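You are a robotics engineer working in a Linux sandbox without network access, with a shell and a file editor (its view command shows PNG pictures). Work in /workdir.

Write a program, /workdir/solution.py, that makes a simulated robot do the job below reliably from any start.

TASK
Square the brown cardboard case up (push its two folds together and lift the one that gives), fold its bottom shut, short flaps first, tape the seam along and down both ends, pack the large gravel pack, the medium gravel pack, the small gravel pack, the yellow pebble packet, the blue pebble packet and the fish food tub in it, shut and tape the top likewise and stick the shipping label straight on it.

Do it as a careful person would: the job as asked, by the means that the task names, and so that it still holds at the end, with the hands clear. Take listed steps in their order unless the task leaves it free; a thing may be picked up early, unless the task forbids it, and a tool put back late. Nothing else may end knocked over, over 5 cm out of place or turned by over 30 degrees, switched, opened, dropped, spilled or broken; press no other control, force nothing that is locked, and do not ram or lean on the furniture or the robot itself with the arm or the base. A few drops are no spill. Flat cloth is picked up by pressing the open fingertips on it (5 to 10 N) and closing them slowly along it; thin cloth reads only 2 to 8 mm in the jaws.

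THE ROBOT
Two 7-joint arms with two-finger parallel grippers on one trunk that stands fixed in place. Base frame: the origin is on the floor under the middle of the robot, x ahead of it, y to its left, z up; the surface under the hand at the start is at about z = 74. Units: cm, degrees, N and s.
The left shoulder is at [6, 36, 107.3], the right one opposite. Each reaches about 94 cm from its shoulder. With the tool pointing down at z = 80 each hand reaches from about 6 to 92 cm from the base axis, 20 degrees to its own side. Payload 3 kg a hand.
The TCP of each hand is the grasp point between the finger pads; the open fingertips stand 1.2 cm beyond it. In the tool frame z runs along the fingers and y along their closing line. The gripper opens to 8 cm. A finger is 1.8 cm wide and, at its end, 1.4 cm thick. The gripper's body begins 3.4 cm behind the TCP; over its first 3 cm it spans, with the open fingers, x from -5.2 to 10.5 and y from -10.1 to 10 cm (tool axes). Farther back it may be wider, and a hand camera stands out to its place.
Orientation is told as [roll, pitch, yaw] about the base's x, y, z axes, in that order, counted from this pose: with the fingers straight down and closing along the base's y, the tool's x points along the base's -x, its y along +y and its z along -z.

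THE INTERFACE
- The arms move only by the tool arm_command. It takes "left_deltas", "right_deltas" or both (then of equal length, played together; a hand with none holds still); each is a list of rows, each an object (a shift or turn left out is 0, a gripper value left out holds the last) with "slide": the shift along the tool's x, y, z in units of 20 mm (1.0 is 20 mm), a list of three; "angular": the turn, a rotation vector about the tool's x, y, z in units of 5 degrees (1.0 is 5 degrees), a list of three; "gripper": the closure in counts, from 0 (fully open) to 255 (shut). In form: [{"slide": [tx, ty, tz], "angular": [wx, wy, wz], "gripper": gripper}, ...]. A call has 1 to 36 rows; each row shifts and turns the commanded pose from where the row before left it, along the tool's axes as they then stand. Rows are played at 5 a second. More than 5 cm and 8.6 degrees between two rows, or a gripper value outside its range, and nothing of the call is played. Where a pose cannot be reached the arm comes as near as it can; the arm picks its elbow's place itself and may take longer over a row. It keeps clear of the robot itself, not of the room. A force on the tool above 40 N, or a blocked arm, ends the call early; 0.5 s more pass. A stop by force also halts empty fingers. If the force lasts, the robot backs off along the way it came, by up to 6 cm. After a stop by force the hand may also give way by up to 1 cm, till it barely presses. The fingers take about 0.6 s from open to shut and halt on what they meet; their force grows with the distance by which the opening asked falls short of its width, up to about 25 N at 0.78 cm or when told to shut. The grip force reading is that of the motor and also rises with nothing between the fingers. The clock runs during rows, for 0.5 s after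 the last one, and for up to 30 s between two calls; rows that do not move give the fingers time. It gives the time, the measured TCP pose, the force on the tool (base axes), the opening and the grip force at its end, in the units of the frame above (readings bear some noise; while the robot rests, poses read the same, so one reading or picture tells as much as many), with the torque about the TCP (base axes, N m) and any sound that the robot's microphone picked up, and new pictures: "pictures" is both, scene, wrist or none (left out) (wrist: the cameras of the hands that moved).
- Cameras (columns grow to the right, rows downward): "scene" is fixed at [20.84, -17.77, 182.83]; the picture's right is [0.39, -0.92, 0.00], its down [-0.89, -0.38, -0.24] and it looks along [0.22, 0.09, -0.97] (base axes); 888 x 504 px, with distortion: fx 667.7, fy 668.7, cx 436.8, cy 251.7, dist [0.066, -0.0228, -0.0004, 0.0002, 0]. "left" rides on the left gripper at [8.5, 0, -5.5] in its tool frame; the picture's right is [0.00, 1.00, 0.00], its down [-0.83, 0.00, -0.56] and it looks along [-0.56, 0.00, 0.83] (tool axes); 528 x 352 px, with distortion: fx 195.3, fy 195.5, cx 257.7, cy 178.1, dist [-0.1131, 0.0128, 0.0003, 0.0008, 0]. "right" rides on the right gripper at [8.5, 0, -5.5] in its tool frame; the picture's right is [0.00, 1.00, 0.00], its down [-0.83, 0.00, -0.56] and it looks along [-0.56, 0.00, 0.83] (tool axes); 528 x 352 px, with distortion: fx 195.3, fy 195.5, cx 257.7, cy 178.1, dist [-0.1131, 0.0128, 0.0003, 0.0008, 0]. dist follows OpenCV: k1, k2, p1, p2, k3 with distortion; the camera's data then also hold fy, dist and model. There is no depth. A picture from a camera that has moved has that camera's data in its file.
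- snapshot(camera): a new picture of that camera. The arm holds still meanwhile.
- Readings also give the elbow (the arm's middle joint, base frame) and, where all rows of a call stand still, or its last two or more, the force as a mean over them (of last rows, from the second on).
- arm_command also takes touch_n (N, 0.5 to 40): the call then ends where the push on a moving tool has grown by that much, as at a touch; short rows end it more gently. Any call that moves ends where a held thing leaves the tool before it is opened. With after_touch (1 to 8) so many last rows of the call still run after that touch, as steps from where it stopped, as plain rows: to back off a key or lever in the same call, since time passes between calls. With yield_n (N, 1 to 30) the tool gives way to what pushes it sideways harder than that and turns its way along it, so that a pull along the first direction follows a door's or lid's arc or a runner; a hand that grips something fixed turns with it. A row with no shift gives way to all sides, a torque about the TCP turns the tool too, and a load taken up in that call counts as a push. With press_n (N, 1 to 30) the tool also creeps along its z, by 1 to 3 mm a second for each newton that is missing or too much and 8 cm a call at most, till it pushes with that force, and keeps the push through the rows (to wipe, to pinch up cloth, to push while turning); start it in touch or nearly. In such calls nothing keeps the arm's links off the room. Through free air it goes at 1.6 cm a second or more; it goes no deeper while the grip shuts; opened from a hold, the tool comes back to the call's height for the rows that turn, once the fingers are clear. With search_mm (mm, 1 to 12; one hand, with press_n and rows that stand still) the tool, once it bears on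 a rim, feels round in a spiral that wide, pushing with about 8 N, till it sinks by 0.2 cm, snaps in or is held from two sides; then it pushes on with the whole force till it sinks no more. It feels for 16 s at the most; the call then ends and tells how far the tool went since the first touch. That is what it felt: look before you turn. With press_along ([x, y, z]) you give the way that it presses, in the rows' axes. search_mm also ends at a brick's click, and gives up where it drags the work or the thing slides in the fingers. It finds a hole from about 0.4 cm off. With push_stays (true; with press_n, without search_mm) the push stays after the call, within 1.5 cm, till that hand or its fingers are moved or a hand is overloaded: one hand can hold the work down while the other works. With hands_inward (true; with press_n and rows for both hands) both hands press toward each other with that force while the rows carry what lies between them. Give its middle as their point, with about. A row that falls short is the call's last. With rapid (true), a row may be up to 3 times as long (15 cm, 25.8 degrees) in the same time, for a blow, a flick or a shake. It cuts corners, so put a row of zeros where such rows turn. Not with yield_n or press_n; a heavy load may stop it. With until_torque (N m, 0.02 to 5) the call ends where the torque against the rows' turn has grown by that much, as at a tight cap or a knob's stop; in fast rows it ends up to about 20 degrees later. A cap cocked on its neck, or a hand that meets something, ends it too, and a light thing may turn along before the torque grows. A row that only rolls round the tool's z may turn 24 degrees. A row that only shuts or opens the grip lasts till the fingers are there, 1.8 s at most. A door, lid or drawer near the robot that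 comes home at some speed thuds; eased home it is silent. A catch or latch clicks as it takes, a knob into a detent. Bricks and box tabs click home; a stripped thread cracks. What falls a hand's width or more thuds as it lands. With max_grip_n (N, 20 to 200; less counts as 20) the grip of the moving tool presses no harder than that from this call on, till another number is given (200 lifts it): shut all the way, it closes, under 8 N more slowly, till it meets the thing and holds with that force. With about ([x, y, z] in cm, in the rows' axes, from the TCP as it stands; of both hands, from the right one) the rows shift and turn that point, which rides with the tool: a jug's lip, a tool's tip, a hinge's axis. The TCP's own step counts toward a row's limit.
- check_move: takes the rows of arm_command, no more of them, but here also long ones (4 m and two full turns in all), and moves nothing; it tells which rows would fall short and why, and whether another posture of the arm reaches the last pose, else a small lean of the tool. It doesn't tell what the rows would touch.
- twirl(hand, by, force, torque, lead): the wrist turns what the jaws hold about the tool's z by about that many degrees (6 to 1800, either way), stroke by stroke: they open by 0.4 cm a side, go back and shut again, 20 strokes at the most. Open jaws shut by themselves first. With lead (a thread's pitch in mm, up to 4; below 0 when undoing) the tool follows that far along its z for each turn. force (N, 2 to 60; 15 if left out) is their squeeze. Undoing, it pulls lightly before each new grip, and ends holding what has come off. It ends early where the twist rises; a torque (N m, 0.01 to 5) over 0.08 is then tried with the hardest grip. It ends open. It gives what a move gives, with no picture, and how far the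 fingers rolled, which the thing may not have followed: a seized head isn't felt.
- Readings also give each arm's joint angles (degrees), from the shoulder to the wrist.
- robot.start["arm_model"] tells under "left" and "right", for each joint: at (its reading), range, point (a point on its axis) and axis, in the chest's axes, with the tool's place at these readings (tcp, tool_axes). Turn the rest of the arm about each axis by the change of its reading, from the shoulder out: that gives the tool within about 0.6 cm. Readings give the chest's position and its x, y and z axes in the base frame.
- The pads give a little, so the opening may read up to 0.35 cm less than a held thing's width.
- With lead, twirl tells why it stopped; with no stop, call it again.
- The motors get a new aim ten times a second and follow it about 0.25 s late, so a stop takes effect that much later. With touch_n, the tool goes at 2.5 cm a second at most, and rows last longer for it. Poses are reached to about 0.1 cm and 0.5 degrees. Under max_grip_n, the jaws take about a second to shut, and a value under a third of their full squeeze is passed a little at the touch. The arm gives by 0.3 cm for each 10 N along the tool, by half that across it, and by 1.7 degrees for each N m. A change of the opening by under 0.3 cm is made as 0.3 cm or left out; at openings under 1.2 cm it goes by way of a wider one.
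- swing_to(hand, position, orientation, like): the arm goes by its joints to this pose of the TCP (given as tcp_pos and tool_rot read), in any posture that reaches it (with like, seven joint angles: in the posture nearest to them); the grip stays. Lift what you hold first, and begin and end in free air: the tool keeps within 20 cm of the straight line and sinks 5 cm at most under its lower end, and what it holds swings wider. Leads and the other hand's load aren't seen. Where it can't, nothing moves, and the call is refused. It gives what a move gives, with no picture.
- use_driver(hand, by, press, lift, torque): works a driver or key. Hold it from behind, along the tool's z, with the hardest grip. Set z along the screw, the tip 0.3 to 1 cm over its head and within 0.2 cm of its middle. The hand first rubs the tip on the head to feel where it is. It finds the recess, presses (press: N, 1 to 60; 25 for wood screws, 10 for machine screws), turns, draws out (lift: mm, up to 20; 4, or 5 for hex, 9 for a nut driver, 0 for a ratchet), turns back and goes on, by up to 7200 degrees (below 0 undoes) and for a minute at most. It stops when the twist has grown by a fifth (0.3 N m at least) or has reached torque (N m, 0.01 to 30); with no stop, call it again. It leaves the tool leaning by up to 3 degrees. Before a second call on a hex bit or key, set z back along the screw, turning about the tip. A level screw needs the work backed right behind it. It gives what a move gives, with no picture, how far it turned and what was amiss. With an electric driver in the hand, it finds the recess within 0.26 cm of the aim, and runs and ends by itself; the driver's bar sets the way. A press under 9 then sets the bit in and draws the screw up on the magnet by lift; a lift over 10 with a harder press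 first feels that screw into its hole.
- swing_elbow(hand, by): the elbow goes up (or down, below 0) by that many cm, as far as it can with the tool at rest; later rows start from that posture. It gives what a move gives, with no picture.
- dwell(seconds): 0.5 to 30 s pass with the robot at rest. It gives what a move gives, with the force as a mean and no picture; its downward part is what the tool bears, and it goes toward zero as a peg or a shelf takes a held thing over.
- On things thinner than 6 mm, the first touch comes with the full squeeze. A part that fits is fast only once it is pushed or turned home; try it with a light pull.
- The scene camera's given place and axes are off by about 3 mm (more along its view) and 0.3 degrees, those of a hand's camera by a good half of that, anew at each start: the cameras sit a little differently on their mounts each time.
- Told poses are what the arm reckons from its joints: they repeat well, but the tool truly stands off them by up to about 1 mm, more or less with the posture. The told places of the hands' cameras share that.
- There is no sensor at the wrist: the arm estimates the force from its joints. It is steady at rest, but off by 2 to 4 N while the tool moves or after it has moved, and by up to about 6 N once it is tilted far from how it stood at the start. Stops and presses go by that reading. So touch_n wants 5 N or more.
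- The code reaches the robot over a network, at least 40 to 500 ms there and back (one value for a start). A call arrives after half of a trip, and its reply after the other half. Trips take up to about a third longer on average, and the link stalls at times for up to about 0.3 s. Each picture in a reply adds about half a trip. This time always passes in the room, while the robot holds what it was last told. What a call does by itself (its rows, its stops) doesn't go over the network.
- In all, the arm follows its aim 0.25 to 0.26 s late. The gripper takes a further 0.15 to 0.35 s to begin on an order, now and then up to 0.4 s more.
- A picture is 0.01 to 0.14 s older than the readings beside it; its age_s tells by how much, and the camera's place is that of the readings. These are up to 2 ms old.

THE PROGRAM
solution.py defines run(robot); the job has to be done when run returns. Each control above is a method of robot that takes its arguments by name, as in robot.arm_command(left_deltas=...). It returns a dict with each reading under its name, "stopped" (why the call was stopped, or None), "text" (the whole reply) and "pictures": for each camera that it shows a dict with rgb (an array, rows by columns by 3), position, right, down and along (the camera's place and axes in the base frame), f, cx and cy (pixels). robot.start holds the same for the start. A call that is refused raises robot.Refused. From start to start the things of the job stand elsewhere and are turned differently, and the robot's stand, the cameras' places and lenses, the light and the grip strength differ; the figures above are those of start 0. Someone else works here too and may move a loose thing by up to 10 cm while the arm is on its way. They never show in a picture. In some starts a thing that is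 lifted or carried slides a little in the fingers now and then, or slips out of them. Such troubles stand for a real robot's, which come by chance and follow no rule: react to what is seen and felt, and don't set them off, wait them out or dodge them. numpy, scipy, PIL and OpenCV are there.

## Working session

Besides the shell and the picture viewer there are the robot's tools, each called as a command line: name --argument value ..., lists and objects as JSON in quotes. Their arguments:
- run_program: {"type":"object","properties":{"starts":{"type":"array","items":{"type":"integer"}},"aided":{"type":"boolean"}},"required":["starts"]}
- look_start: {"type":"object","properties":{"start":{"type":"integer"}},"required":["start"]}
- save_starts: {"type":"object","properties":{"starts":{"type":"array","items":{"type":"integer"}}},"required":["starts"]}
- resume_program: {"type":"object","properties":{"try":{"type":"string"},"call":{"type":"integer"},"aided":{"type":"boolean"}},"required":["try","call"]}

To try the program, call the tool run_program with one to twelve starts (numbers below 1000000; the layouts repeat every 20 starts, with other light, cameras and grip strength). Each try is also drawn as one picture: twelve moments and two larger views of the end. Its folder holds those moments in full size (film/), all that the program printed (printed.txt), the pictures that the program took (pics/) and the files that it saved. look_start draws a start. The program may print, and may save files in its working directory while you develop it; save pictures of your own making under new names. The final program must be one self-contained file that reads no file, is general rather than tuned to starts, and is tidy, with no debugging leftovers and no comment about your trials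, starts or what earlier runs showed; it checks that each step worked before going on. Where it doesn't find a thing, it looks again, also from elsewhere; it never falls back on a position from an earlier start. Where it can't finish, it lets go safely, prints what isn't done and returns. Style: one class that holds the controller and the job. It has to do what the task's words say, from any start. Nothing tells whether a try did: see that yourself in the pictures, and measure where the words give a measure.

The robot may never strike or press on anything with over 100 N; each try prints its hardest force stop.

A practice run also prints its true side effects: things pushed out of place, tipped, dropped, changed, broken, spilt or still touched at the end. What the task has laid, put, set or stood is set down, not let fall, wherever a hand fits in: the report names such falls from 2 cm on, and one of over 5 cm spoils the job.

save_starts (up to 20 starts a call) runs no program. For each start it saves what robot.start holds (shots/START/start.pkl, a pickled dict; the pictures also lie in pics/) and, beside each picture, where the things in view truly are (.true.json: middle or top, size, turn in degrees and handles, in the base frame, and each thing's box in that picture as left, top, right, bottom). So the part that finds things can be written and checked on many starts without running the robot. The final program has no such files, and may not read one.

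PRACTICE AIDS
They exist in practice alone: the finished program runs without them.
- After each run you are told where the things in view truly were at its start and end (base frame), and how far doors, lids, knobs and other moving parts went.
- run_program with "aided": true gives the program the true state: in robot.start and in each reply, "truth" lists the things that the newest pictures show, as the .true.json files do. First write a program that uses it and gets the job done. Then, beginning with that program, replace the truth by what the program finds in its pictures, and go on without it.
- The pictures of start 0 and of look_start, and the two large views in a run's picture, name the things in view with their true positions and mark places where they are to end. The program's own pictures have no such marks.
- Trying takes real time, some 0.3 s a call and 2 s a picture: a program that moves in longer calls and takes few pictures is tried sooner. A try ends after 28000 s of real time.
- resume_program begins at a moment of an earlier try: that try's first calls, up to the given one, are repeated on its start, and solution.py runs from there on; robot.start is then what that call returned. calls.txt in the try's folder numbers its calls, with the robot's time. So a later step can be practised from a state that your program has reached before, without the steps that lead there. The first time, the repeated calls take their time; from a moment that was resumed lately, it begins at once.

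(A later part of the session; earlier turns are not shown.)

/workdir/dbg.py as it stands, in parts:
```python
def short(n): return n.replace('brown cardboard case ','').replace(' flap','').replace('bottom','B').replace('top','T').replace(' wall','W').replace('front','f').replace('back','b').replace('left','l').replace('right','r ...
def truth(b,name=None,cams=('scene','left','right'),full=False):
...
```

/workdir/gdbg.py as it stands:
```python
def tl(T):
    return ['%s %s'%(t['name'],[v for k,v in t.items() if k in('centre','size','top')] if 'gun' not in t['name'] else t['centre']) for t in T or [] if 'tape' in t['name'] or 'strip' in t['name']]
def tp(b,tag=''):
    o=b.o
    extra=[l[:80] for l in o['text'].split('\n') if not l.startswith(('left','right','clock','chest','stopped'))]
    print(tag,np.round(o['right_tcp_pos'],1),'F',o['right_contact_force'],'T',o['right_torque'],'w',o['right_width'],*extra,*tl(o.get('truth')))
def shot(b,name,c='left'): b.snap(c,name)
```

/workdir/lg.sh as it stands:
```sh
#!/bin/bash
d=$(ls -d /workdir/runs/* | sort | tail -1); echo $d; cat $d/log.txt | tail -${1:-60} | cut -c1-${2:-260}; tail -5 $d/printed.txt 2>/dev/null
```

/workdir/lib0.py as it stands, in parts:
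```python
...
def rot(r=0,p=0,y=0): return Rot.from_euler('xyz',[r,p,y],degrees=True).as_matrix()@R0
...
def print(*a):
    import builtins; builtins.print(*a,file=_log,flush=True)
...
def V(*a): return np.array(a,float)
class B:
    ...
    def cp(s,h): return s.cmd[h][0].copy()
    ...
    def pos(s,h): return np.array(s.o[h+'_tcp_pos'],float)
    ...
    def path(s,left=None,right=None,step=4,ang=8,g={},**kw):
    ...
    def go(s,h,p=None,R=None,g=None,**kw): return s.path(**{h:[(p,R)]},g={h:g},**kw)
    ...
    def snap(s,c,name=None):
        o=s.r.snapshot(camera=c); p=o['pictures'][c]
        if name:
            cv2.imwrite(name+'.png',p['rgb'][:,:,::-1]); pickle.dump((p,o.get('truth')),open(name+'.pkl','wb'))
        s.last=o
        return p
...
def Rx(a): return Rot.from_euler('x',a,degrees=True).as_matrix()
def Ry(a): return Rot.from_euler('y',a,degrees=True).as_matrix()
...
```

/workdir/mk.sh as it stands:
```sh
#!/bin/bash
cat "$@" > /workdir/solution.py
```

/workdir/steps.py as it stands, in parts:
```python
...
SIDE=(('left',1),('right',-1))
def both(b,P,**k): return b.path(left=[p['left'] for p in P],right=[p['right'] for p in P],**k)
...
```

```bash
cd /workdir && ./lg.sh 70 130 | sed 's/[a-z][BT]=-\?0 //g'
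```

```text
/workdir/runs/025_start0
vert open l [ 43.9   6.9 102.2] F[-0. -0.  1.] | r [ 49.  -52.  101.5] F[-0.  2.  0.] bW=92 rW=88 ([49.1, -3
  press [-5.  -0.3 16.4]
      1 [-8.6 -1.1 16. ] [50.0, -34.0, 90.5] 91.9
      1 [-9.6 -0.8 17.3] [51.0, -34.0, 90.5] 92.3
      -1 [ 6.  -1.2 14.5] [50.5, -34.1, 90.5] 92.5
      -1 [ 6.5 -1.2 14. ] [49.5, -34.0, 90.5] 92.7
      -1 [ 6.3 -0.7 14.6] [48.5, -34.0, 90.5] 93.3
      -1 [ 6.7 -0.1 14.7] [47.5, -34.0, 90.5] 93.9
      1 [-9.3  0.2 18.7] [48.0, -34.1, 90.5] 94.1
      1 [-9.8 -1.1 16.2] [49.0, -34.1, 90.4] 95.2
vert shut l [ 43.9   6.9 102.1] F[-1.  1.  1.] | r [ 49.  -33.6  95.1] F[ 0. -0.  0.] bW=95 lW=85 rW=85
  press [-5.8 -1.7 16.3]
      1 [-8.4 -3.  20.1] [49.9, -34.1, 90.7] 95.4
      1 [-6.9 -2.6 13.5] [50.9, -34.1, 90.4] 98.0
      -1 [ 4.9 -2.  10.3] [50.2, -34.1, 90.4] 97.9
      -1 [ 6.5 -3.2 15.9] [49.4, -34.1, 90.6] 97.9
      -1 [ 5.2 -2.4 11.4] [48.2, -34.1, 90.3] 101.7
      -1 [ 3.7 -2.3  5. ] [47.0, -34.1, 90.0] 104.9
      1 [-3.6 -3.1  7.5] [47.7, -34.1, 90.0] 105.3
      1 [-2.3 -1.9  3.5] [48.5, -34.1, 89.9] 106.5
slant38 l [ 43.9   6.9 102.1] F[-2.  0. -0.] | r [ 48.9 -32.5  95.1] F[ 1.  0. -1.] bW=106 lW=74 rW=74 
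  press [-4.1 -6.1 18.7]
      1 [ 0.4  1.2 -7. ] [48.8, -34.3, 88.1] 121.6
      1 [ 0.5  2.4 -7.4] [48.8, -34.3, 88.1] 121.9
      -1 [ 2.1  2.1 -7.5] [48.8, -34.3, 88.1] 121.9
      -1 [ 2.5  1.8 -8.2] [48.8, -34.3, 88.0] 122.0
      -1 [ 2.1  1.3 -8.1] [48.8, -34.3, 88.0] 122.0
      -1 [ 2.4  1.4 -8.1] [48.8, -34.3, 88.0] 122.0
      1 [ 0.   1.3 -7. ] [48.8, -34.3, 88.0] 122.0
      1 [ 0.7  0.9 -6.6] [48.8, -34.4, 88.0] 122.1
slant10 l [ 43.9   6.9 102.1] F[-1. -1.  0.] | r [ 48.1 -31.   94.3] F[0. 1. 1.] bW=122 lW=58 rW=58 ([48.5, 
  press [0.4 0.6 1.6]
      1 [-0.7  0.9  0.3] [48.8, -34.4, 88.0] 122.1
      1 [-1.3  0.8  0.6] [48.8, -34.4, 88.0] 122.1
      -1 [ 1.5  0.2 -0.2] [48.8, -34.4, 88.0] 122.1
      -1 [ 1.4 -0.3 -0.1] [48.8, -34.4, 88.0] 122.1
      -1 [ 0.9 -0.6  0.8] [48.8, -34.4, 88.0] 122.1
      -1 [ 1.4 -0.3  0.5] [48.8, -34.4, 88.0] 122.1
      1 [-1.1 -0.3  0.9] [48.8, -34.4, 88.0] 122.1
      1 [-1.2 -0.2  0.2] [48.8, -34.4, 88.0] 122.1
roll20 shut l [ 44.    6.9 102.1] F[-1. -1.  0.] | r [ 48.5 -27.   94.9] F[ 2.  0. -0.] bW=122 lW=58 rW=58 ([4
  press [0.6 0.6 0.9]
      1 [-0.5  0.3  0.2] [48.8, -34.4, 88.0] 122.1
      1 [ 0.   0.1 -0.7] [48.8, -34.4, 88.0] 122.1
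      -1 [ 2.   0.6 -1.3] [48.8, -34.4, 88.0] 122.1
      -1 [ 1.4  0.5 -1.2] [48.8, -34.4, 88.0] 122.1
      -1 [ 1.8  0.1 -1.3] [48.8, -34.4, 88.0] 122.1
      -1 [ 1.5  0.7 -1.4] [48.8, -34.4, 88.0] 122.1
      1 [-1.1  0.2 -0.8] [48.8, -34.4, 88.0] 122.1
      1 [-0.8  0.8 -1.2] [48.8, -34.4, 88.0] 122.1
roll20 open l [ 43.9   6.9 102.1] F[-2. -0.  1.] | r [ 48.5 -25.1  95.5] F[-0.  0.  0.] bW=122 lW=58 rW=58 ([4
  press [-0.2 -0.2  0.8]
      1 [-1.7 -0.2 -0.2] [48.8, -34.4, 88.0] 122.1
      1 [-1.4 -0.3  0.2] [48.8, -34.4, 88.0] 122.1
      -1 [0.7 0.1 0.3] [48.8, -34.4, 88.0] 122.1
      -1 [ 0.3 -0.1 -0.1] [48.8, -34.4, 88.0] 122.1
      -1 [ 0.5  0.  -1. ] [48.8, -34.4, 88.0] 122.1
      -1 [ 0.   0.3 -0.4] [48.8, -34.4, 88.0] 122.1
      1 [-2.3  0.  -0.4] [48.8, -34.4, 88.0] 122.1
      1 [-2.1  0.2 -0.6] [48.8, -34.4, 88.0] 122.1
```

```bash
cd /workdir && cat > e13.py <<'E'
def run(robot):
    b=B(robot)
    b.path(left=[(V(40,25,110),rot())],right=[(V(49,-30,90),rot(0,0,90))])
    b.snap('scene')
    tests=[('slantY%d'%a,Rx(a)@rot(0,0,90),64,V(-0.9,0,1.2)) for a in (0,5,12,25,38,50)]+[('slantY%d'%a,Rx(a)@rot(0,0,90),64,V(0.9,0,1.2)) for a in (-10,-20)]
    tests+=[('rollX%d shut'%a,Rx(a)@rot(0,0,0),255,V(0,1.3,1.2)) for a in (8,20,30)]
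    for name,R,g,tip in tests:
        cs=[R@(tip*V(1,s,1)) for s in (1,-1)]; o=min(cs,key=lambda v:v[2])
        p=V(49,-33,75.15)-o
        b.go('right',p+V(0,0,3),R,g=g); b.go('right',p+V(0,0,.6),step=1)
        F0=V(*b.o['right_contact_force']); b.go('right',p-V(0,0,1.5),step=0.2,touch_n=8); z=b.pos('right')[2]-p[2]
        b.go('right',b.cp('right')-V(0,0,.35),step=0.2)
        out=[]
        for dx in (1.2,-2.4,1.2):
            b.go('right',b.cp('right')+V(dx,0,0),step=0.3); T={short(t['name']):t for t in b.o.get('truth') or []}
            out+=[np.round(V(*b.o['right_contact_force'])-F0),T.get('bW',{}).get('centre',[0])[0]]
        print(name,'dz %.2f'%z,*out)
        b.go('right',b.cp('right')+V(0,0,4),step=1)
E
./mk.sh lib0.py dbg.py gdbg.py steps.py e13.py
```

```text
(no output)
```

run_program --starts '[0]' --aided true

```text
start 0: the program ran to its end; ended at 133 s after 90 calls; force stops 1, the hardest at 51 N; side effects: none; picture: runs/026_start0/film.png
truly, at the start (base frame, cm): large gravel pack middle [37.7, 2.0, 76.3], turned -92.0 degrees; brown cardboard case inside top [44.5, -20.0, 82.3], turned -90.0 degrees; medium gravel pack middle [46.0, 2.0, 76.0], turned -89.0 degrees; small gravel pack middle [54.3, 2.0, 75.8], turned -86.0 degrees; yellow pebble packet middle [37.7, 12.7, 75.7], turned -88.0 degrees; blue pebble packet middle [46.0, 12.7, 75.7], turned -93.0 degrees; fish food tub middle [54.3, 12.7, 76.3], turned -90.0 degrees; shipping label middle [66.5, -55.0, 81.5], turned -90.0 degrees; brown cardboard case back wall middle [49.0, -36.0, 75.0], turned to 178.0 degrees (shut 90.0, open 0.0); brown cardboard case back bottom flap middle [40.0, -36.0, 75.0], turned to 0.0 degrees (shut 90.0, open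 0.0); brown cardboard case back top flap middle [58.0, -36.0, 75.0], turned to 0.0 degrees (shut 90.0, open 0.0); order tray middle [46.0, 6.5, 74.6], turned -90.0 degrees; brown cardboard case front bottom flap middle [40.0, -20.0, 74.1], turned to 0.0 degrees (shut 90.0, open 0.0); brown cardboard case front top flap middle [58.0, -20.0, 74.1], turned to 0.0 degrees (shut 90.0, open 0.0); brown cardboard case left bottom flap middle [40.3, -16.0, 74.8], turned to 0.0 degrees (shut 90.0, open 0.0); brown cardboard case left wall middle [49.0, -16.0, 74.8], turned to 2.0 degrees (shut 90.0, open 0.0)
truly, at the end (base frame, cm): large gravel pack middle [37.7, 2.0, 76.3], turned -92.0 degrees; brown cardboard case inside top [45.0, -20.4, 82.3], turned -93.0 degrees; medium gravel pack middle [46.0, 2.0, 76.0], turned -89.0 degrees; small gravel pack middle [54.3, 2.0, 75.8], turned -86.0 degrees; yellow pebble packet middle [37.7, 12.7, 75.7], turned -88.0 degrees; blue pebble packet middle [46.0, 12.7, 75.7], turned -93.0 degrees; fish food tub middle [54.3, 12.7, 76.3], turned -90.0 degrees; shipping label middle [66.5, -55.0, 81.5], turned -90.0 degrees; brown cardboard case back wall middle [48.6, -36.6, 75.0], turned to 178.0 degrees (shut 90.0, open 0.0); brown cardboard case back top flap middle [57.7, -37.1, 75.0], turned to 0.0 degrees (shut 90.0, open 0.0); brown cardboard case back bottom flap middle [39.6, -36.1, 75.0], turned to 0.0 degrees (shut 90.0, open 0.0); brown cardboard case front top flap middle [58.5, -21.1, 74.2], turned to 0.0 degrees (shut 90.0, open 0.0); brown cardboard case front bottom flap middle [40.5, -20.1, 74.2], turned to 0.0 degrees (shut 90.0, open 0.0); brown cardboard case left wall middle [49.7, -16.6, 74.8], turned to 2.0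 degrees (shut 90.0, open 0.0); brown cardboard case left top flap middle [58.4, -17.1, 74.8], turned to 0.2 degrees (shut 90.0, open 0.0); brown cardboard case left bottom flap middle [41.0, -16.1, 74.8], turned to 0.2 degrees (shut 90.0, open 0.0)
truly, parts that move: brown cardboard case back wall turns from 90 (shut) to 0 (open) degrees: 178 at the start, 178 to 178 on the way, 178 at the end; brown cardboard case back bottom flap turns from 90 (shut) to 0 (open) degrees: 0 at the start, 0 to 0 on the way, 0 at the end; brown cardboard case back top flap turns from 90 (shut) to 0 (open) degrees: 0 at the start, 0 to 0 on the way, 0 at the end; brown cardboard case front bottom flap turns from 90 (shut) to 0 (open) degrees: 0 at the start, 0 to 0 on the way, 0 at the end; brown cardboard case front top flap turns from 90 (shut) to 0 (open) degrees: 0 at the start, 0 to 0 on the way, 0 at the end; brown cardboard case left bottom flap turns from 90 (shut) to 0 (open) degrees: 0 at the start, 0 to 0.2 on the way, 0.2 at the end; brown cardboard case left wall turns from 90 (shut) to 0 (open) degrees: 2 at the start, 2 to 2 on the way, 2 at the end; brown cardboard case left top flap turns from 90 (shut) to 0 (open) degrees: 0 at the start, 0 to 0.2 on the way, 0.2 at the end
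```

```bash
cd /workdir && ./lg.sh 70 130 | grep -v stopped
```

```text
/workdir/runs/026_start0
slantY0 dz 0.07 [-7.  1.  9.] 49.9 [5. 1. 7.] 48.2 [-8.  0.  9.] 48.7
slantY5 dz 0.16 [-7. -0. 11.] 49.6 [ 5. -1.  9.] 48.0 [-7.  0. 10.] 48.6
slantY12 dz 0.37 [-6. -0. 10.] 49.6 [5. 1. 8.] 48.1 [-6.  0. 11.] 48.8
slantY25 dz 0.76 [-5. -1.  4.] 49.7 [ 6. -1.  2.] 48.1 [-6. -1.  5.] 48.8
slantY38 dz 1.09 [-4.  0. -3.] 49.8 [11.  0. -5.] 48.3 [-3.  0. -2.] 48.9
slantY50 dz 2.53 [-1.  2.  1.] 49.8 [8. 1. 1.] 48.4 [-3.  2.  4.] 48.9
slantY-10 dz 0.38 [-4. -1.  9.] 50.0 [5. 1. 8.] 48.0 [-7.  1. 10.] 48.7
slantY-20 dz 0.69 [-6.  0.  7.] 49.9 [6. 1. 4.] 47.9 [-5.  1.  6.] 48.8
rollX8 shut dz 0.05 [-4.  1.  8.] 50.0 [3. 1. 6.] 47.8 [-5.  1.  8.] 48.7
rollX20 shut dz 0.06 [-6. -1.  9.] 49.9 [2. 0. 6.] 47.8 [-8. -1.  8.] 48.7
rollX30 shut dz 0.05 [-5.  0.  8.] 49.8 [4. 1. 5.] 47.7 [-7.  1.  9.] 48.6
```

```bash
cd /workdir && cat > e13.py <<'E'
def run(robot):
    b=B(robot)
    b.path(left=[(V(40,35,110),rot())],right=[(V(49,-30,90),rot(0,0,90))])
    b.snap('scene')
    tests=[('back %d'%a,Rx(a)@rot(0,0,90),64,V(0.9*np.sign(a),0,1.2),-33,75.15) for a in (-30,-38,-43)]
    tests+=[('left %d'%a,Rx(a)@rot(0,0,90),64,V(0.9*np.sign(a),0,1.2),-20,75.0) for a in (0,20,-20,-38)]
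    for name,R,g,tip,y,z0 in tests:
        cs=[R@(tip*V(1,s,1)) for s in (1,-1)]; o=min(cs,key=lambda v:v[2])
        p=V(49,y,z0)-o
        b.go('right',p+V(0,0,3),R,g=g); b.go('right',p+V(0,0,.6),step=1)
        F0=V(*b.o['right_contact_force']); b.go('right',p-V(0,0,1.5),step=0.2,touch_n=8); z=b.pos('right')[2]-p[2]
        b.go('right',b.cp('right')-V(0,0,.35),step=0.2)
        out=[]
        for dx in (1.2,-2.4,1.2):
            b.go('right',b.cp('right')+V(dx,0,0),step=0.3); T={short(t['name']):t for t in b.o.get('truth') or []}
            out+=[np.round(V(*b.o['right_contact_force'])-F0),T.get('bW',{}).get('centre',[0])[0],T.get('lW',{}).get('centre',[0])[0]]
        print(name,'dz %.2f'%z,*out)
        b.go('right',b.cp('right')+V(0,0,4),step=1)
E
./mk.sh lib0.py dbg.py gdbg.py steps.py e13.py
```

```text
(no output)
```

run_program --starts '[0]' --aided true

```text
start 0: the program ran to its end; ended at 88 s after 58 calls; force stops 0; side effects: none; picture: runs/027_start0/film.png
truly, at the start (base frame, cm): large gravel pack middle [37.7, 2.0, 76.3], turned -92.0 degrees; brown cardboard case inside top [44.5, -20.0, 82.3], turned -90.0 degrees; medium gravel pack middle [46.0, 2.0, 76.0], turned -89.0 degrees; small gravel pack middle [54.3, 2.0, 75.8], turned -86.0 degrees; yellow pebble packet middle [37.7, 12.7, 75.7], turned -88.0 degrees; blue pebble packet middle [46.0, 12.7, 75.7], turned -93.0 degrees; fish food tub middle [54.3, 12.7, 76.3], turned -90.0 degrees; shipping label middle [66.5, -55.0, 81.5], turned -90.0 degrees; brown cardboard case back wall middle [49.0, -36.0, 75.0], turned to 178.0 degrees (shut 90.0, open 0.0); brown cardboard case back bottom flap middle [40.0, -36.0, 75.0], turned to 0.0 degrees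 (shut 90.0, open 0.0); brown cardboard case back top flap middle [58.0, -36.0, 75.0], turned to 0.0 degrees (shut 90.0, open 0.0); order tray middle [46.0, 6.5, 74.6], turned -90.0 degrees; brown cardboard case front bottom flap middle [40.0, -20.0, 74.1], turned to 0.0 degrees (shut 90.0, open 0.0); brown cardboard case front top flap middle [58.0, -20.0, 74.1], turned to 0.0 degrees (shut 90.0, open 0.0); brown cardboard case left bottom flap middle [40.3, -16.0, 74.8], turned to 0.0 degrees (shut 90.0, open 0.0); brown cardboard case left wall middle [49.0, -16.0, 74.8], turned to 2.0 degrees (shut 90.0, open 0.0)
truly, at the end (base frame, cm): large gravel pack middle [37.7, 2.0, 76.3], turned -92.0 degrees; brown cardboard case inside top [44.4, -19.4, 82.3], turned -90.0 degrees; medium gravel pack middle [46.0, 2.0, 76.0], turned -89.0 degrees; small gravel pack middle [54.3, 2.0, 75.8], turned -86.0 degrees; yellow pebble packet middle [37.7, 12.7, 75.7], turned -88.0 degrees; blue pebble packet middle [46.0, 12.7, 75.7], turned -93.0 degrees; fish food tub middle [54.3, 12.7, 76.3], turned -90.0 degrees; shipping label middle [66.5, -55.0, 81.5], turned -90.0 degrees; brown cardboard case left wall middle [48.9, -15.4, 74.8], turned to 2.0 degrees (shut 90.0, open 0.0); brown cardboard case front top flap middle [57.9, -19.3, 74.2], turned to 0.0 degrees (shut 90.0, open 0.0); brown cardboard case front bottom flap middle [39.8, -19.4, 74.2], turned to 0.0 degrees (shut 90.0, open 0.0); brown cardboard case left top flap middle [57.6, -15.3, 74.8], turned to 0.1 degrees (shut 90.0, open 0.0); brown cardboard case left bottom flap middle [40.2, -15.4, 74.8], turned to 0.1 degrees (shut 90.0, open 0.0); brown cardboard case back wall middle [48.9, -35.4, 75.0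], turned to 178.0 degrees (shut 90.0, open 0.0); brown cardboard case back top flap middle [58.0, -35.3, 75.0], turned to 0.0 degrees (shut 90.0, open 0.0); brown cardboard case back bottom flap middle [39.9, -35.4, 75.0], turned to 0.0 degrees (shut 90.0, open 0.0)
truly, parts that move: brown cardboard case back wall turns from 90 (shut) to 0 (open) degrees: 178 at the start, 178 to 178 on the way, 178 at the end; brown cardboard case back bottom flap turns from 90 (shut) to 0 (open) degrees: 0 at the start, 0 to 0 on the way, 0 at the end; brown cardboard case back top flap turns from 90 (shut) to 0 (open) degrees: 0 at the start, 0 to 0 on the way, 0 at the end; brown cardboard case front bottom flap turns from 90 (shut) to 0 (open) degrees: 0 at the start, 0 to 0 on the way, 0 at the end; brown cardboard case front top flap turns from 90 (shut) to 0 (open) degrees: 0 at the start, 0 to 0 on the way, 0 at the end; brown cardboard case left bottom flap turns from 90 (shut) to 0 (open) degrees: 0 at the start, 0 to 0.1 on the way, 0.1 at the end; brown cardboard case left wall turns from 90 (shut) to 0 (open) degrees: 2 at the start, 2 to 2 on the way, 2 at the end; brown cardboard case left top flap turns from 90 (shut) to 0 (open) degrees: 0 at the start, 0 to 0.1 on the way, 0.1 at the end
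```

```bash
cd /workdir && ./lg.sh 70 130 | grep -v stopped
```

```text
/workdir/runs/027_start0
back -30 dz 0.06 [-8.  1. 12.] 49.9 49.9 [5. 0. 9.] 48.2 48.3 [-8. -0. 11.] 48.9 48.9
back -38 dz 0.03 [-8. -1. 12.] 49.8 49.8 [ 6. -1.  9.] 48.1 48.1 [-7. -0. 11.] 48.8 48.8
back -43 dz 0.06 [-8. -0. 13.] 49.8 49.8 [ 6.  0. 10.] 48.1 48.1 [-7. -1. 12.] 48.9 48.9
left 0 dz 0.13 [-6.  0.  9.] 49.9 50.0 [4. 0. 7.] 48.1 48.0 [-5. -1. 11.] 49.0 48.9
left 20 dz 0.08 [-5.  1.  9.] 49.9 50.1 [4. 0. 8.] 48.1 48.1 [-6. -0. 11.] 48.9 48.9
left -20 dz 0.07 [-6. -1. 10.] 49.9 50.0 [ 4. -2.  7.] 48.0 48.0 [-4. -1. 10.] 48.9 48.9
left -38 dz 0.10 [-6. -0. 11.] 50.0 50.0 [6. 0. 8.] 48.1 48.0 [-6. -0. 12.] 48.9 48.8
```

```bash
cd /workdir && cat > e13.py <<'E'
def mv(b,dl,dr=None,**k): b.path(left=[(b.cp('left')+dl,None)],right=[(b.cp('right')+(dl if dr is None else dr),None)],**k)
def cz(b,tag):
    T={short(t['name']):t for t in b.o.get('truth') or []}
    print(tag,np.round(b.pos('left'),1),b.o['left_contact_force'],b.o['right_contact_force'],b.o['left_width'],[(k,T[k]['centre']) for k in ('bW','lW') if k in T])
def run(robot):
    b=B(robot)
    b.snap('scene')
    mv(b,V(0,-.3,0),V(0,.3,0),step=0.2); cz(b,'sq')
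    for d in (V(1,0,0),V(-2,0,0),V(1,0,0)): mv(b,d,step=0.3); cz(b,'x')
    mv(b,V(0,0,2),step=2); cz(b,'fast up')
    mv(b,V(0,0,-2),step=0.5); cz(b,'down')
    mv(b,V(0,0,-1),step=0.25); cz(b,'down')
    mv(b,V(0,0,1),step=0.25); cz(b,'up')
    try:
        mv(b,V(0,0,2),step=0.4,press_n=15,hands_inward=True); cz(b,'inward up'); print(b.o['text'][-600:])
        mv(b,V(0,0,-2),step=0.4,press_n=15,hands_inward=True); cz(b,'inward down')
    except Exception as e: print('ERR',e)
    truth(b,'a')
E
./mk.sh lib0.py dbg.py gdbg.py steps.py e13.py
```

```text
(no output)
```

resume_program --try "runs/023_start0" --call 43 --aided true

```text
start 0: the program ran to its end; ended at 113 s after 14 calls; force stops 0; side effects: order box right is still touched; order box left is still touched; picture: runs/028_start0/film.png
truly, at the start (base frame, cm): large gravel pack middle [37.7, 2.0, 76.3], turned -92.0 degrees; brown cardboard case inside top [44.5, -20.0, 82.3], turned -90.0 degrees; medium gravel pack middle [46.0, 2.0, 76.0], turned -89.0 degrees; small gravel pack middle [54.3, 2.0, 75.8], turned -86.0 degrees; yellow pebble packet middle [37.7, 12.7, 75.7], turned -88.0 degrees; blue pebble packet middle [46.0, 12.7, 75.7], turned -93.0 degrees; fish food tub middle [54.3, 12.7, 76.3], turned -90.0 degrees; shipping label middle [66.5, -55.0, 81.5], turned -90.0 degrees; brown cardboard case back wall middle [49.0, -36.0, 75.0], turned to 178.0 degrees (shut 90.0, open 0.0); brown cardboard case back bottom flap middle [40.0, -36.0, 75.0], turned to 0.0 degrees (shut 90.0, open 0.0); brown cardboard case back top flap middle [58.0, -36.0, 75.0], turned to 0.0 degrees (shut 90.0, open 0.0); order tray middle [46.0, 6.5, 74.6], turned -90.0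 degrees; brown cardboard case front bottom flap middle [40.0, -20.0, 74.1], turned to 0.0 degrees (shut 90.0, open 0.0); brown cardboard case front top flap middle [58.0, -20.0, 74.1], turned to 0.0 degrees (shut 90.0, open 0.0); brown cardboard case left bottom flap middle [40.3, -16.0, 74.8], turned to 0.0 degrees (shut 90.0, open 0.0); brown cardboard case left wall middle [49.0, -16.0, 74.8], turned to 2.0 degrees (shut 90.0, open 0.0)
truly, at the end (base frame, cm): brown cardboard case middle [49.0, -34.2, 74.1], turned -91.0 degrees; large gravel pack middle [37.7, 2.0, 76.3], turned -92.0 degrees; yellow pebble packet middle [37.7, 12.7, 75.7], turned -88.0 degrees; fish food tub middle [54.3, 12.7, 76.3], turned -90.0 degrees; shipping label middle [66.5, -55.0, 81.5], turned -90.0 degrees; brown cardboard case left wall middle [49.1, -22.0, 82.3], turned to 90.4 degrees (shut 90.0, open 0.0); brown cardboard case right wall middle [48.9, -46.3, 82.3], turned to 90.4 degrees (shut 90.0, open 0.0); brown cardboard case left top flap middle [57.8, -22.1, 82.3], turned to 0.0 degrees (shut 90.0, open 0.0); brown cardboard case right top flap middle [57.6, -46.4, 82.3], turned to -0.0 degrees (shut 90.0, open 0.0); brown cardboard case left bottom flap middle [40.4, -21.9, 82.3], turned to 0.0 degrees (shut 90.0, open 0.0); brown cardboard case right bottom flap middle [40.2, -46.2, 82.3], turned to -0.0 degrees (shut 90.0, open 0.0); brown cardboard case back wall middle [49.0, -34.1, 90.5], turned to 89.7 degrees (shut 90.0, open 0.0); brown cardboard case back top flap middle [58.0, -34.2, 90.5], turned to 0.1 degrees (shut 90.0, open 0.0); brown cardboard case back bottom flap middle [40.0, -34.0, 90.5], turned to 0.2 degrees (shut 90.0, open 0.0); brown cardboard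 case front top flap middle [58.0, -34.3, 74.2], turned to 0.1 degrees (shut 90.0, open 0.0); brown cardboard case front bottom flap middle [40.0, -34.1, 74.2], turned to 0.1 degrees (shut 90.0, open 0.0)
truly, parts that move: brown cardboard case back wall turns from 90 (shut) to 0 (open) degrees: 178 at the start, 89.5 to 178 on the way, 89.7 at the end; brown cardboard case back bottom flap turns from 90 (shut) to 0 (open) degrees: 0 at the start, 0 to 0.2 on the way, 0.2 at the end; brown cardboard case back top flap turns from 90 (shut) to 0 (open) degrees: 0 at the start, 0 to 0.1 on the way, 0.1 at the end; brown cardboard case front bottom flap turns from 90 (shut) to 0 (open) degrees: 0 at the start, 0 to 0.1 on the way, 0.1 at the end; brown cardboard case front top flap turns from 90 (shut) to 0 (open) degrees: 0 at the start, 0 to 0.1 on the way, 0.1 at the end; brown cardboard case left bottom flap turns from 90 (shut) to 0 (open) degrees: 0 at the start, 0 to 0 on the way, 0 at the end; brown cardboard case left wall turns from 90 (shut) to 0 (open) degrees: 2 at the start, 2 to 90.5 on the way, 90.4 at the end; brown cardboard case right wall turns from 90 (shut) to 0 (open) degrees: 88.8 at the start, 88.8 to 90.5 on the way, 90.4 at the end
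```

```bash
cd /workdir && ./lg.sh 70 200
```

```text
/workdir/runs/028_start0
sq [ 49.2 -20.3  84.5] [-3.2, 15.8, 1.0] [2.1, -14.5, 1.2] 6.0 [('bW', [49.0, -34.1, 90.5]), ('lW', [49.0, -21.9, 82.3])]
x [ 50.2 -20.3  84.4] [-3.8, 15.2, 3.3] [1.0, -14.0, 1.7] 6.0 [('bW', [49.0, -34.1, 90.5]), ('lW', [49.0, -21.9, 82.3])]
x [ 48.3 -20.3  84.5] [-2.4, 15.6, 3.7] [2.9, -14.0, 1.9] 6.0 [('bW', [49.0, -34.1, 90.5]), ('lW', [49.0, -22.0, 82.3])]
x [ 49.2 -20.4  84.5] [-3.2, 14.5, 2.4] [0.9, -13.8, 1.9] 6.0 [('bW', [49.0, -34.1, 90.5]), ('lW', [49.1, -22.0, 82.3])]
fast up [ 49.2 -20.4  86.5] [-3.1, 16.2, 2.2] [1.8, -14.4, 1.2] 6.0 [('bW', [49.0, -34.1, 90.5]), ('lW', [49.1, -22.0, 82.3])]
down [ 49.2 -20.3  84.6] [-2.1, 15.3, 3.4] [2.3, -12.6, 3.3] 6.0 [('bW', [49.0, -34.1, 90.5]), ('lW', [49.1, -22.0, 82.3])]
down [ 49.3 -20.3  83.5] [-1.9, 17.0, 3.7] [1.8, -13.8, 3.0] 6.0 [('bW', [49.0, -34.1, 90.5]), ('lW', [49.1, -22.0, 82.3])]
up [ 49.3 -20.3  84.5] [-3.7, 16.2, 2.4] [2.0, -13.6, 1.8] 6.0 [('bW', [49.0, -34.1, 90.5]), ('lW', [49.1, -22.0, 82.3])]
inward up [ 49.3 -20.3  86.4] [-3.0, 17.2, 1.9] [1.5, -15.5, 1.7] 6.0 [('bW', [49.0, -34.1, 90.5]), ('lW', [49.1, -22.0, 82.3])]
.8, 28.1]
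left_elbow: [38.59, 36.89, 106.58]
right_tcp_pos: [49.08, -47.92, 86.58]
right_tool_rot: [-58.3, -33.5, 131.6]
right_contact_force: [1.5, -15.5, 1.7]
right_torque: [-0.17, 0.03, 0.14]
right_width: 6.0
right_grip_force: 0.1
right_joint angles: [-58.7, 18.7, 23.2, 140.1, 69.5, 62.3, -205.6]
right_elbow: [17.81, -49.11, 134.81]
left joints allow a turn about the tool's z of: [250.0, -100.0]
right joints allow a turn about the tool's z of: [320.0, 0.0]
chest position: [-0.0, 0.01, 107.29]
chest axes: [[1.0, 0.0, 0.0], [0.0, 1.0, 0.0], [0.0, 0.0, 1.0]]
stops so far: 1, the hardest at 54 N
inward down [ 49.3 -20.4  84.5] [-3.6, 16.3, 2.7] [2.6, -14.5, 4.3] 6.0 [('bW', [49.0, -34.1, 90.5]), ('lW', [49.1, -22.0, 82.3])]
   a bB=0 bT=0 bW=90 fB=0 fT=0 lB=0 lT=0 lW=90 rB=-0 rT=-0 rW=90 ('browncardboardcase', [49.0, -34.2, 74.1], -91.0, 0)
```

```bash
cd /workdir && cat > e13.py <<'E'
def mv(b,dl,dr=None,**k): b.path(left=[(b.cp('left')+dl,None)],right=[(b.cp('right')+(dl if dr is None else dr),None)],**k)
def cz(b,tag):
    T={short(t['name']):t for t in b.o.get('truth') or []}
    print(tag,np.round(b.pos('left'),1),b.o['left_contact_force'],b.o['right_contact_force'],b.o['left_width'],[(k,T[k]['centre']) for k in ('bW','lW') if k in T])
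    return T
def run(robot):
    b=B(robot)
    b.snap('scene'); T=cz(b,'s'); c=V(*T['bW']['centre']); c[2]=85.5
    for name,g,sg,psi,yaw,tip,dx in (('shut52',255,52,0,90,V(-.9,0,1.2),0),('open75',64,72,0,90,V(-.9,0,1.2),0),('backedge',255,50,0,0,V(0,-1.3,1.2),0),('flapside',255,52,0,90,V(-.9,0,1.2),-5.5)):
        def hands(c,gap):
            out={}
            for h,s in SIDE:
                R=Ry(psi)@Rx(-s*sg)@rot(0,0,-yaw*s); out[h]=(c+V(dx,s*(12.3+gap),0)-R@(tip*V(1,s,1)),R)
            return out
        both(b,[hands(c+V(0,0,8),4),hands(c,1.)],g={'left':g,'right':g})
        both(b,[hands(c,-1.5)],touch_n=6,step=0.2); print(name,'gap',(b.cp('left')[1]-b.cp('right')[1]-(hands(c,0)['left'][0][1]-hands(c,0)['right'][0][1]))/2)
        mv(b,V(0,-.4,0),V(0,.4,0),step=0.2); cz(b,' sq')
        mv(b,V(0,0,1.5),step=0.4); cz(b,' up')
        mv(b,V(0,0,-1.5),step=0.4); T=cz(b,' down')
        mv(b,V(0,3,0),V(0,-3,0),step=1); mv(b,V(0,0,6))
        c=V(*T['bW']['centre']); c[2]=85.5
    truth(b,'a')
E
./mk.sh lib0.py dbg.py gdbg.py steps.py e13.py
```

```text
(no output)
```

resume_program --try "runs/023_start0" --call 39 --aided true

```text
start 0: the program ran to its end; ended at 135 s after 32 calls; force stops 0; side effects: none; picture: runs/029_start0/film.png
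truly, at the start (base frame, cm): large gravel pack middle [37.7, 2.0, 76.3], turned -92.0 degrees; brown cardboard case inside top [44.5, -20.0, 82.3], turned -90.0 degrees; medium gravel pack middle [46.0, 2.0, 76.0], turned -89.0 degrees; small gravel pack middle [54.3, 2.0, 75.8], turned -86.0 degrees; yellow pebble packet middle [37.7, 12.7, 75.7], turned -88.0 degrees; blue pebble packet middle [46.0, 12.7, 75.7], turned -93.0 degrees; fish food tub middle [54.3, 12.7, 76.3], turned -90.0 degrees; shipping label middle [66.5, -55.0, 81.5], turned -90.0 degrees; brown cardboard case back wall middle [49.0, -36.0, 75.0], turned to 178.0 degrees (shut 90.0, open 0.0); brown cardboard case back bottom flap middle [40.0, -36.0, 75.0], turned to 0.0 degrees (shut 90.0, open 0.0); brown cardboard case back top flap middle [58.0, -36.0, 75.0], turned to 0.0 degrees (shut 90.0, open 0.0); order tray middle [46.0, 6.5, 74.6], turned -90.0 degrees; brown cardboard case front bottom flap middle [40.0, -20.0, 74.1], turned to 0.0 degrees (shut 90.0, open 0.0); brown cardboard case front top flap middle [58.0, -20.0, 74.1], turned to 0.0 degrees (shut 90.0, open 0.0); brown cardboard case left bottom flap middle [40.3, -16.0, 74.8], turned to 0.0 degrees (shut 90.0, open 0.0); brown cardboard case left wall middle [49.0, -16.0, 74.8], turned to 2.0 degrees (shut 90.0, open 0.0)
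truly, at the end (base frame, cm): brown cardboard case middle [48.9, -33.4, 74.1], turned -92.0 degrees; blue pebble packet middle [46.0, 12.7, 75.7], turned -93.0 degrees; fish food tub middle [54.3, 12.7, 76.3], turned -90.0 degrees; shipping label middle [66.5, -55.0, 81.5], turned -90.0 degrees; brown cardboard case left bottom flap middle [40.5, -23.4, 82.0], turned to 1.5 degrees (shut 90.0, open 0.0); brown cardboard case left wall middle [49.2, -23.6, 82.0], turned to 72.5 degrees (shut 90.0, open 0.0); brown cardboard case right bottom flap middle [39.7, -47.6, 81.9], turned to 0.4 degrees (shut 90.0, open 0.0); brown cardboard case right wall middle [48.4, -47.9, 81.9], turned to 72.5 degrees (shut 90.0, open 0.0); brown cardboard case back bottom flap middle [39.7, -37.9, 89.7], turned to 0.2 degrees (shut 90.0, open 0.0); brown cardboard case back wall middle [48.7, -38.2, 89.7], turned to 107.5 degrees (shut 90.0, open 0.0); brown cardboard case right top flap middle [57.1, -48.2, 81.9], turned to -0.0 degrees (shut 90.0, open 0.0); brown cardboard case left top flap middle [57.9, -23.9, 82.0], turned to 0.0 degrees (shut 90.0, open 0.0); brown cardboard case back top flap middle [57.8, -38.4, 89.7], turned to 0.2 degrees (shut 90.0, open 0.0); brown cardboard case front bottom flap middle [39.9, -33.1, 74.2], turned to 0.1 degrees (shut 90.0, open 0.0); blue tape gun middle [49.2, -67.5, 76.9], turned 10.0 degrees; brown cardboard case front top flap middle [57.9, -33.6, 74.2], turned to 0.1 degrees (shut 90.0, open 0.0)
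truly, parts that move: brown cardboard case back wall turns from 90 (shut) to 0 (open) degrees: 178 at the start, 91.6 to 178 on the way, 107.5 at the end; brown cardboard case back bottom flap turns from 90 (shut) to 0 (open) degrees: 0 at the start, 0 to 0.2 on the way, 0.2 at the end; brown cardboard case back top flap turns from 90 (shut) to 0 (open) degrees: 0 at the start, 0 to 0.2 on the way, 0.2 at the end; brown cardboard case front bottom flap turns from 90 (shut) to 0 (open) degrees: 0 at the start, 0 to 0.1 on the way, 0.1 at the end; brown cardboard case front top flap turns from 90 (shut) to 0 (open) degrees: 0 at the start, 0 to 0.1 on the way, 0.1 at the end; brown cardboard case left bottom flap turns from 90 (shut) to 0 (open) degrees: 0 at the start, 0 to 1.9 on the way, 1.5 at the end; brown cardboard case left wall turns from 90 (shut) to 0 (open) degrees: 2 at the start, 2 to 88.4 on the way, 72.5 at the end; brown cardboard case right wall turns from 90 (shut) to 0 (open) degrees: 88.4 at the start, 62.2 to 88.4 on the way, 72.5 at the end
```

```bash
cd /workdir && ./lg.sh 70 200 | grep -v stopped
```

```text
/workdir/runs/029_start0
s [ 43.9   6.9 102.2] [-0.4, -0.5, 1.0] [-0.3, 1.7, 0.3] 8.02 [('bW', [49.1, -34.0, 90.5])]
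shut52 gap 0.015291767878844453
 sq [ 49.2 -20.2  85.4] [-2.5, 8.6, 3.3] [0.5, -9.2, 1.1] 0.0 [('bW', [49.1, -34.2, 90.5]), ('lW', [49.1, -21.7, 82.3])]
 up [ 49.3 -20.2  86.8] [-3.9, 9.4, 1.5] [0.9, -9.3, -0.3] 0.0 [('bW', [49.1, -34.1, 90.5]), ('lW', [49.1, -21.7, 82.3])]
 down [ 49.2 -20.2  85.5] [-2.6, 8.8, 3.5] [0.5, -8.8, 2.5] 0.0 [('bW', [49.1, -34.2, 90.5]), ('lW', [49.1, -21.7, 82.3])]
open75 gap 0.040616885508365286
 sq [ 49.  -20.7  85. ] [-2.6, 3.4, 4.5] [1.0, -1.7, 2.9] 5.97 [('bW', [49.1, -35.1, 91.7]), ('lW', [49.1, -21.8, 82.2])]
 up [ 49.  -20.8  86.6] [-5.0, 2.6, 4.0] [0.8, -0.7, 1.2] 5.97 [('bW', [49.1, -35.1, 91.4]), ('lW', [49.1, -21.4, 82.2])]
 down [ 49.1 -20.9  85.1] [-3.9, 2.7, 4.3] [0.8, 0.1, 3.3] 5.97 [('bW', [49.1, -35.7, 91.0]), ('lW', [49.1, -21.5, 82.1])]
backedge gap 0.04512277566472633
 sq [ 49.2 -21.7  85.3] [-4.2, 10.1, 2.6] [0.8, -8.7, 1.9] 0.0 [('bW', [49.2, -37.3, 89.1]), ('lW', [49.2, -21.9, 81.7])]
 up [ 49.2 -21.7  86.7] [-1.6, 9.6, 1.6] [-0.1, -8.1, 0.7] 0.0 [('bW', [49.1, -36.3, 90.8]), ('lW', [49.2, -22.9, 82.9])]
 down [ 49.3 -21.8  85.8] [-2.7, 6.2, 11.5] [0.6, -9.5, 10.5] 0.0 [('bW', [49.2, -36.7, 90.2]), ('lW', [49.2, -23.1, 82.2])]
flapside gap -0.4847082321211573
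 sq [ 43.8 -23.5  85.6] [-3.5, 9.1, 4.2] [1.7, -9.8, 0.8] 0.0 [('bW', [49.0, -38.6, 91.1]), ('lW', [49.2, -24.0, 82.0])]
 up [ 43.7 -23.7  87. ] [-2.9, 2.7, 3.0] [0.4, -2.8, 0.5] 0.0 [('bW', [49.0, -38.2, 91.8]), ('lW', [49.2, -23.9, 82.0])]
 down [ 43.8 -23.5  85.6] [-3.2, 9.3, 6.2] [0.3, -8.1, 3.9] 0.0 [('bW', [49.0, -38.6, 91.1]), ('lW', [49.2, -24.0, 81.9])]
   a bB=0 bT=0 bW=108 fB=0 fT=0 lB=2 lT=0 lW=72 rB=0 rT=-0 rW=72 ('browncardboardcase', [48.9, -33.4, 74.1], -92.0, 0) ('bluetapegun', [49.2, -67.5, 76.9], 10.0, 0)
```

```bash
cd /workdir && python3 - <<'E'
s=open('e13.py').read()
a=s.index("(('shut52'"); e=s.index(":\n        def hands")
s=s[:a]+"(('backedge50',255,50,0,0,V(0,-1.3,1.2),0,85.5),('backedge25',255,25,0,0,V(0,-1.3,1.2),0,88.5),('shut60',255,60,0,90,V(-.9,0,1.2),0,88.5),('shut52hi',255,52,0,90,V(-.9,0,1.2),3,89),('flap52',255,52,0,90,V(-.9,0,1.2),-5.3,87),('shut52',255,52,0,90,V(-.9,0,1.2),0,85.5))"+s[e:]
s=s.replace("tip,dx in","tip,dx,zz in").replace("        def hands","        c[2]=zz\n        def hands")
open('e13.py','w').write(s)
E
./mk.sh lib0.py dbg.py gdbg.py steps.py e13.py
```

```text
(no output)
```

resume_program --try "runs/023_start0" --call 39 --aided true

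```text
start 0: the program ran to its end; ended at 154 s after 46 calls; force stops 0; side effects: none; picture: runs/030_start0/film.png
truly, at the start (base frame, cm): large gravel pack middle [37.7, 2.0, 76.3], turned -92.0 degrees; brown cardboard case inside top [44.5, -20.0, 82.3], turned -90.0 degrees; medium gravel pack middle [46.0, 2.0, 76.0], turned -89.0 degrees; small gravel pack middle [54.3, 2.0, 75.8], turned -86.0 degrees; yellow pebble packet middle [37.7, 12.7, 75.7], turned -88.0 degrees; blue pebble packet middle [46.0, 12.7, 75.7], turned -93.0 degrees; fish food tub middle [54.3, 12.7, 76.3], turned -90.0 degrees; shipping label middle [66.5, -55.0, 81.5], turned -90.0 degrees; brown cardboard case back wall middle [49.0, -36.0, 75.0], turned to 178.0 degrees (shut 90.0, open 0.0); brown cardboard case back bottom flap middle [40.0, -36.0, 75.0], turned to 0.0 degrees (shut 90.0, open 0.0); brown cardboard case back top flap middle [58.0, -36.0, 75.0], turned to 0.0 degrees (shut 90.0, open 0.0); order tray middle [46.0, 6.5, 74.6], turned -90.0 degrees; brown cardboard case front bottom flap middle [40.0, -20.0, 74.1], turned to 0.0 degrees (shut 90.0, open 0.0); brown cardboard case front top flap middle [58.0, -20.0, 74.1], turned to 0.0 degrees (shut 90.0, open 0.0); brown cardboard case left bottom flap middle [40.3, -16.0, 74.8], turned to 0.0 degrees (shut 90.0, open 0.0); brown cardboard case left wall middle [49.0, -16.0, 74.8], turned to 2.0 degrees (shut 90.0, open 0.0)
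truly, at the end (base frame, cm): brown cardboard case middle [48.9, -30.1, 74.1], turned -90.0 degrees; large gravel pack middle [37.7, 2.0, 76.3], turned -92.0 degrees; blue pebble packet middle [46.0, 12.7, 75.7], turned -93.0 degrees; fish food tub middle [54.3, 12.7, 76.3], turned -90.0 degrees; shipping label middle [66.5, -55.0, 81.5], turned -90.0 degrees; brown cardboard case left wall middle [48.9, -21.3, 81.7], turned to 65.2 degrees (shut 90.0, open 0.0); brown cardboard case right wall middle [48.8, -45.6, 81.5], turned to 65.2 degrees (shut 90.0, open 0.0); brown cardboard case left bottom flap middle [40.2, -21.3, 81.6], turned to 0.5 degrees (shut 90.0, open 0.0); brown cardboard case left top flap middle [57.6, -21.3, 81.7], turned to -0.0 degrees (shut 90.0, open 0.0); brown cardboard case right top flap middle [57.5, -45.6, 81.5], turned to -0.0 degrees (shut 90.0, open 0.0); brown cardboard case right bottom flap middle [40.1, -45.5, 81.5], turned to 0.6 degrees (shut 90.0, open 0.0); brown cardboard case back wall middle [48.8, -36.7, 89.0], turned to 114.8 degrees (shut 90.0, open 0.0); brown cardboard case back top flap middle [57.9, -36.8, 89.0], turned to 0.2 degrees (shut 90.0, open 0.0); brown cardboard case back bottom flap middle [39.8, -36.7, 89.0], turned to 0.2 degrees (shut 90.0, open 0.0); blue tape gun middle [49.0, -67.0, 76.9], turned 10.0 degrees; brown cardboard case front bottom flap middle [39.8, -30.0, 74.2], turned to 0.2 degrees (shut 90.0, open 0.0)
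truly, parts that move: brown cardboard case back wall turns from 90 (shut) to 0 (open) degrees: 178 at the start, 91.6 to 178 on the way, 114.8 at the end; brown cardboard case back bottom flap turns from 90 (shut) to 0 (open) degrees: 0 at the start, 0 to 0.2 on the way, 0.2 at the end; brown cardboard case back top flap turns from 90 (shut) to 0 (open) degrees: 0 at the start, 0 to 0.2 on the way, 0.2 at the end; brown cardboard case front bottom flap turns from 90 (shut) to 0 (open) degrees: 0 at the start, 0 to 0.2 on the way, 0.2 at the end; brown cardboard case front top flap turns from 90 (shut) to 0 (open) degrees: 0 at the start, 0 to 0 on the way, 0 at the end; brown cardboard case left bottom flap turns from 90 (shut) to 0 (open) degrees: 0 at the start, 0 to 0.5 on the way, 0.5 at the end; brown cardboard case left wall turns from 90 (shut) to 0 (open) degrees: 2 at the start, 2 to 88.4 on the way, 65.2 at the end; brown cardboard case right wall turns from 90 (shut) to 0 (open) degrees: 88.4 at the start, 58.5 to 88.4 on the way, 65.2 at the end
```

```bash
cd /workdir && ./lg.sh 70 200 | grep -v stopped
```

```text
/workdir/runs/030_start0
s [ 43.9   6.9 102.2] [-0.4, -0.5, 1.0] [-0.3, 1.7, 0.3] 8.02 [('bW', [49.1, -34.0, 90.5])]
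backedge50 gap 0.03512277566472655
 sq [ 49.2 -19.9  85.2] [-2.6, 8.9, 2.6] [0.3, -7.4, 1.2] 0.0 [('bW', [49.2, -34.2, 90.5]), ('lW', [49.2, -21.7, 82.3])]
 up [ 49.2 -19.9  86.6] [-3.9, 7.7, 1.9] [0.6, -8.4, -0.5] 0.0 [('bW', [49.2, -34.1, 92.0]), ('lW', [49.2, -21.7, 83.7])]
 down [ 49.2 -19.9  85.2] [-3.9, 6.6, 3.9] [0.3, -7.6, 2.2] 0.0 [('bW', [49.1, -34.1, 90.5]), ('lW', [49.2, -21.7, 82.3])]
backedge25 gap 0.03465796276351618
 sq [ 49.2 -20.1  89. ] [-2.0, 9.5, 1.6] [0.8, -7.8, 0.3] 0.0 [('bW', [49.2, -34.2, 90.5]), ('lW', [49.2, -21.7, 82.3])]
 up [ 49.2 -20.2  90.5] [-1.6, 10.4, 1.0] [-0.2, -10.0, -0.3] 0.0 [('bW', [49.2, -34.2, 92.0]), ('lW', [49.2, -21.7, 83.8])]
 down [ 49.2 -20.1  89. ] [-1.2, 8.3, 1.7] [0.3, -8.3, 2.6] 0.0 [('bW', [49.1, -34.2, 90.5]), ('lW', [49.2, -21.7, 82.3])]
shut60 gap 0.020769515458674448
 sq [ 49.2 -20.4  88.3] [-3.4, 7.6, 3.6] [0.4, -7.4, 2.0] 0.0 [('bW', [49.1, -34.3, 90.5]), ('lW', [49.0, -21.7, 82.3])]
 up [ 49.3 -20.4  89.9] [-4.1, 7.6, 3.3] [0.3, -7.2, 2.1] 0.0 [('bW', [49.0, -34.2, 90.5]), ('lW', [49.0, -21.7, 82.3])]
 down [ 49.3 -20.4  88.4] [-3.2, 8.2, 4.1] [0.4, -7.8, 3.7] 0.0 [('bW', [49.0, -34.2, 90.5]), ('lW', [49.0, -21.7, 82.3])]
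shut52hi gap 0.03029176787884147
 sq [ 52.1 -20.4  89. ] [-4.0, 7.8, 3.4] [2.3, -7.0, 1.1] 0.0 [('bW', [49.0, -34.3, 90.5]), ('lW', [49.0, -21.7, 82.3])]
 up [ 52.1 -20.4  90.5] [-3.6, 7.2, 0.8] [0.4, -7.1, 0.6] 0.0 [('bW', [49.0, -34.2, 90.6]), ('lW', [49.1, -21.6, 82.5])]
 down [ 52.1 -20.4  89.1] [-3.7, 7.5, 3.1] [0.0, -7.7, 2.4] 0.0 [('bW', [49.0, -34.3, 90.5]), ('lW', [48.9, -21.6, 82.3])]
flap52 gap 0.025291767878842464
 sq [ 43.7 -20.8  87. ] [-1.8, 1.7, 3.5] [0.4, -3.0, 1.4] 0.0 [('bW', [48.8, -34.9, 91.8]), ('lW', [48.9, -21.9, 82.3])]
 up [ 43.6 -20.8  88.5] [-4.1, 2.5, 2.4] [0.6, -1.1, 0.2] 0.0 [('bW', [48.9, -34.9, 91.7]), ('lW', [49.0, -21.4, 82.2])]
 down [ 43.7 -20.8  87. ] [-4.0, 0.7, 4.2] [0.2, -2.0, 1.9] 0.0 [('bW', [48.9, -35.3, 91.4]), ('lW', [49.0, -21.5, 82.2])]
shut52 gap -0.6197082321211553
 sq [ 49.  -22.1  85.6] [-2.8, 7.6, 1.8] [0.0, -7.6, 2.7] 0.0 [('bW', [49.0, -37.4, 90.4]), ('lW', [49.1, -22.0, 81.6])]
 up [ 49.  -22.1  87.1] [-2.7, 9.4, -0.3] [-0.4, -8.1, 1.3] 0.0 [('bW', [49.0, -37.4, 91.9]), ('lW', [49.1, -22.0, 83.1])]
 down [ 49.  -22.1  85.6] [-3.7, 8.1, 4.1] [0.8, -8.3, 4.2] 0.0 [('bW', [49.0, -37.4, 90.4]), ('lW', [49.1, -22.0, 81.7])]
   a bB=0 bT=0 bW=115 fB=0 lB=0 lT=-0 lW=65 rB=1 rT=-0 rW=65 ('browncardboardcase', [48.9, -30.1, 74.1], -90.0, 0) ('bluetapegun', [49.0, -67.0, 76.9], 10.0, 0)
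```

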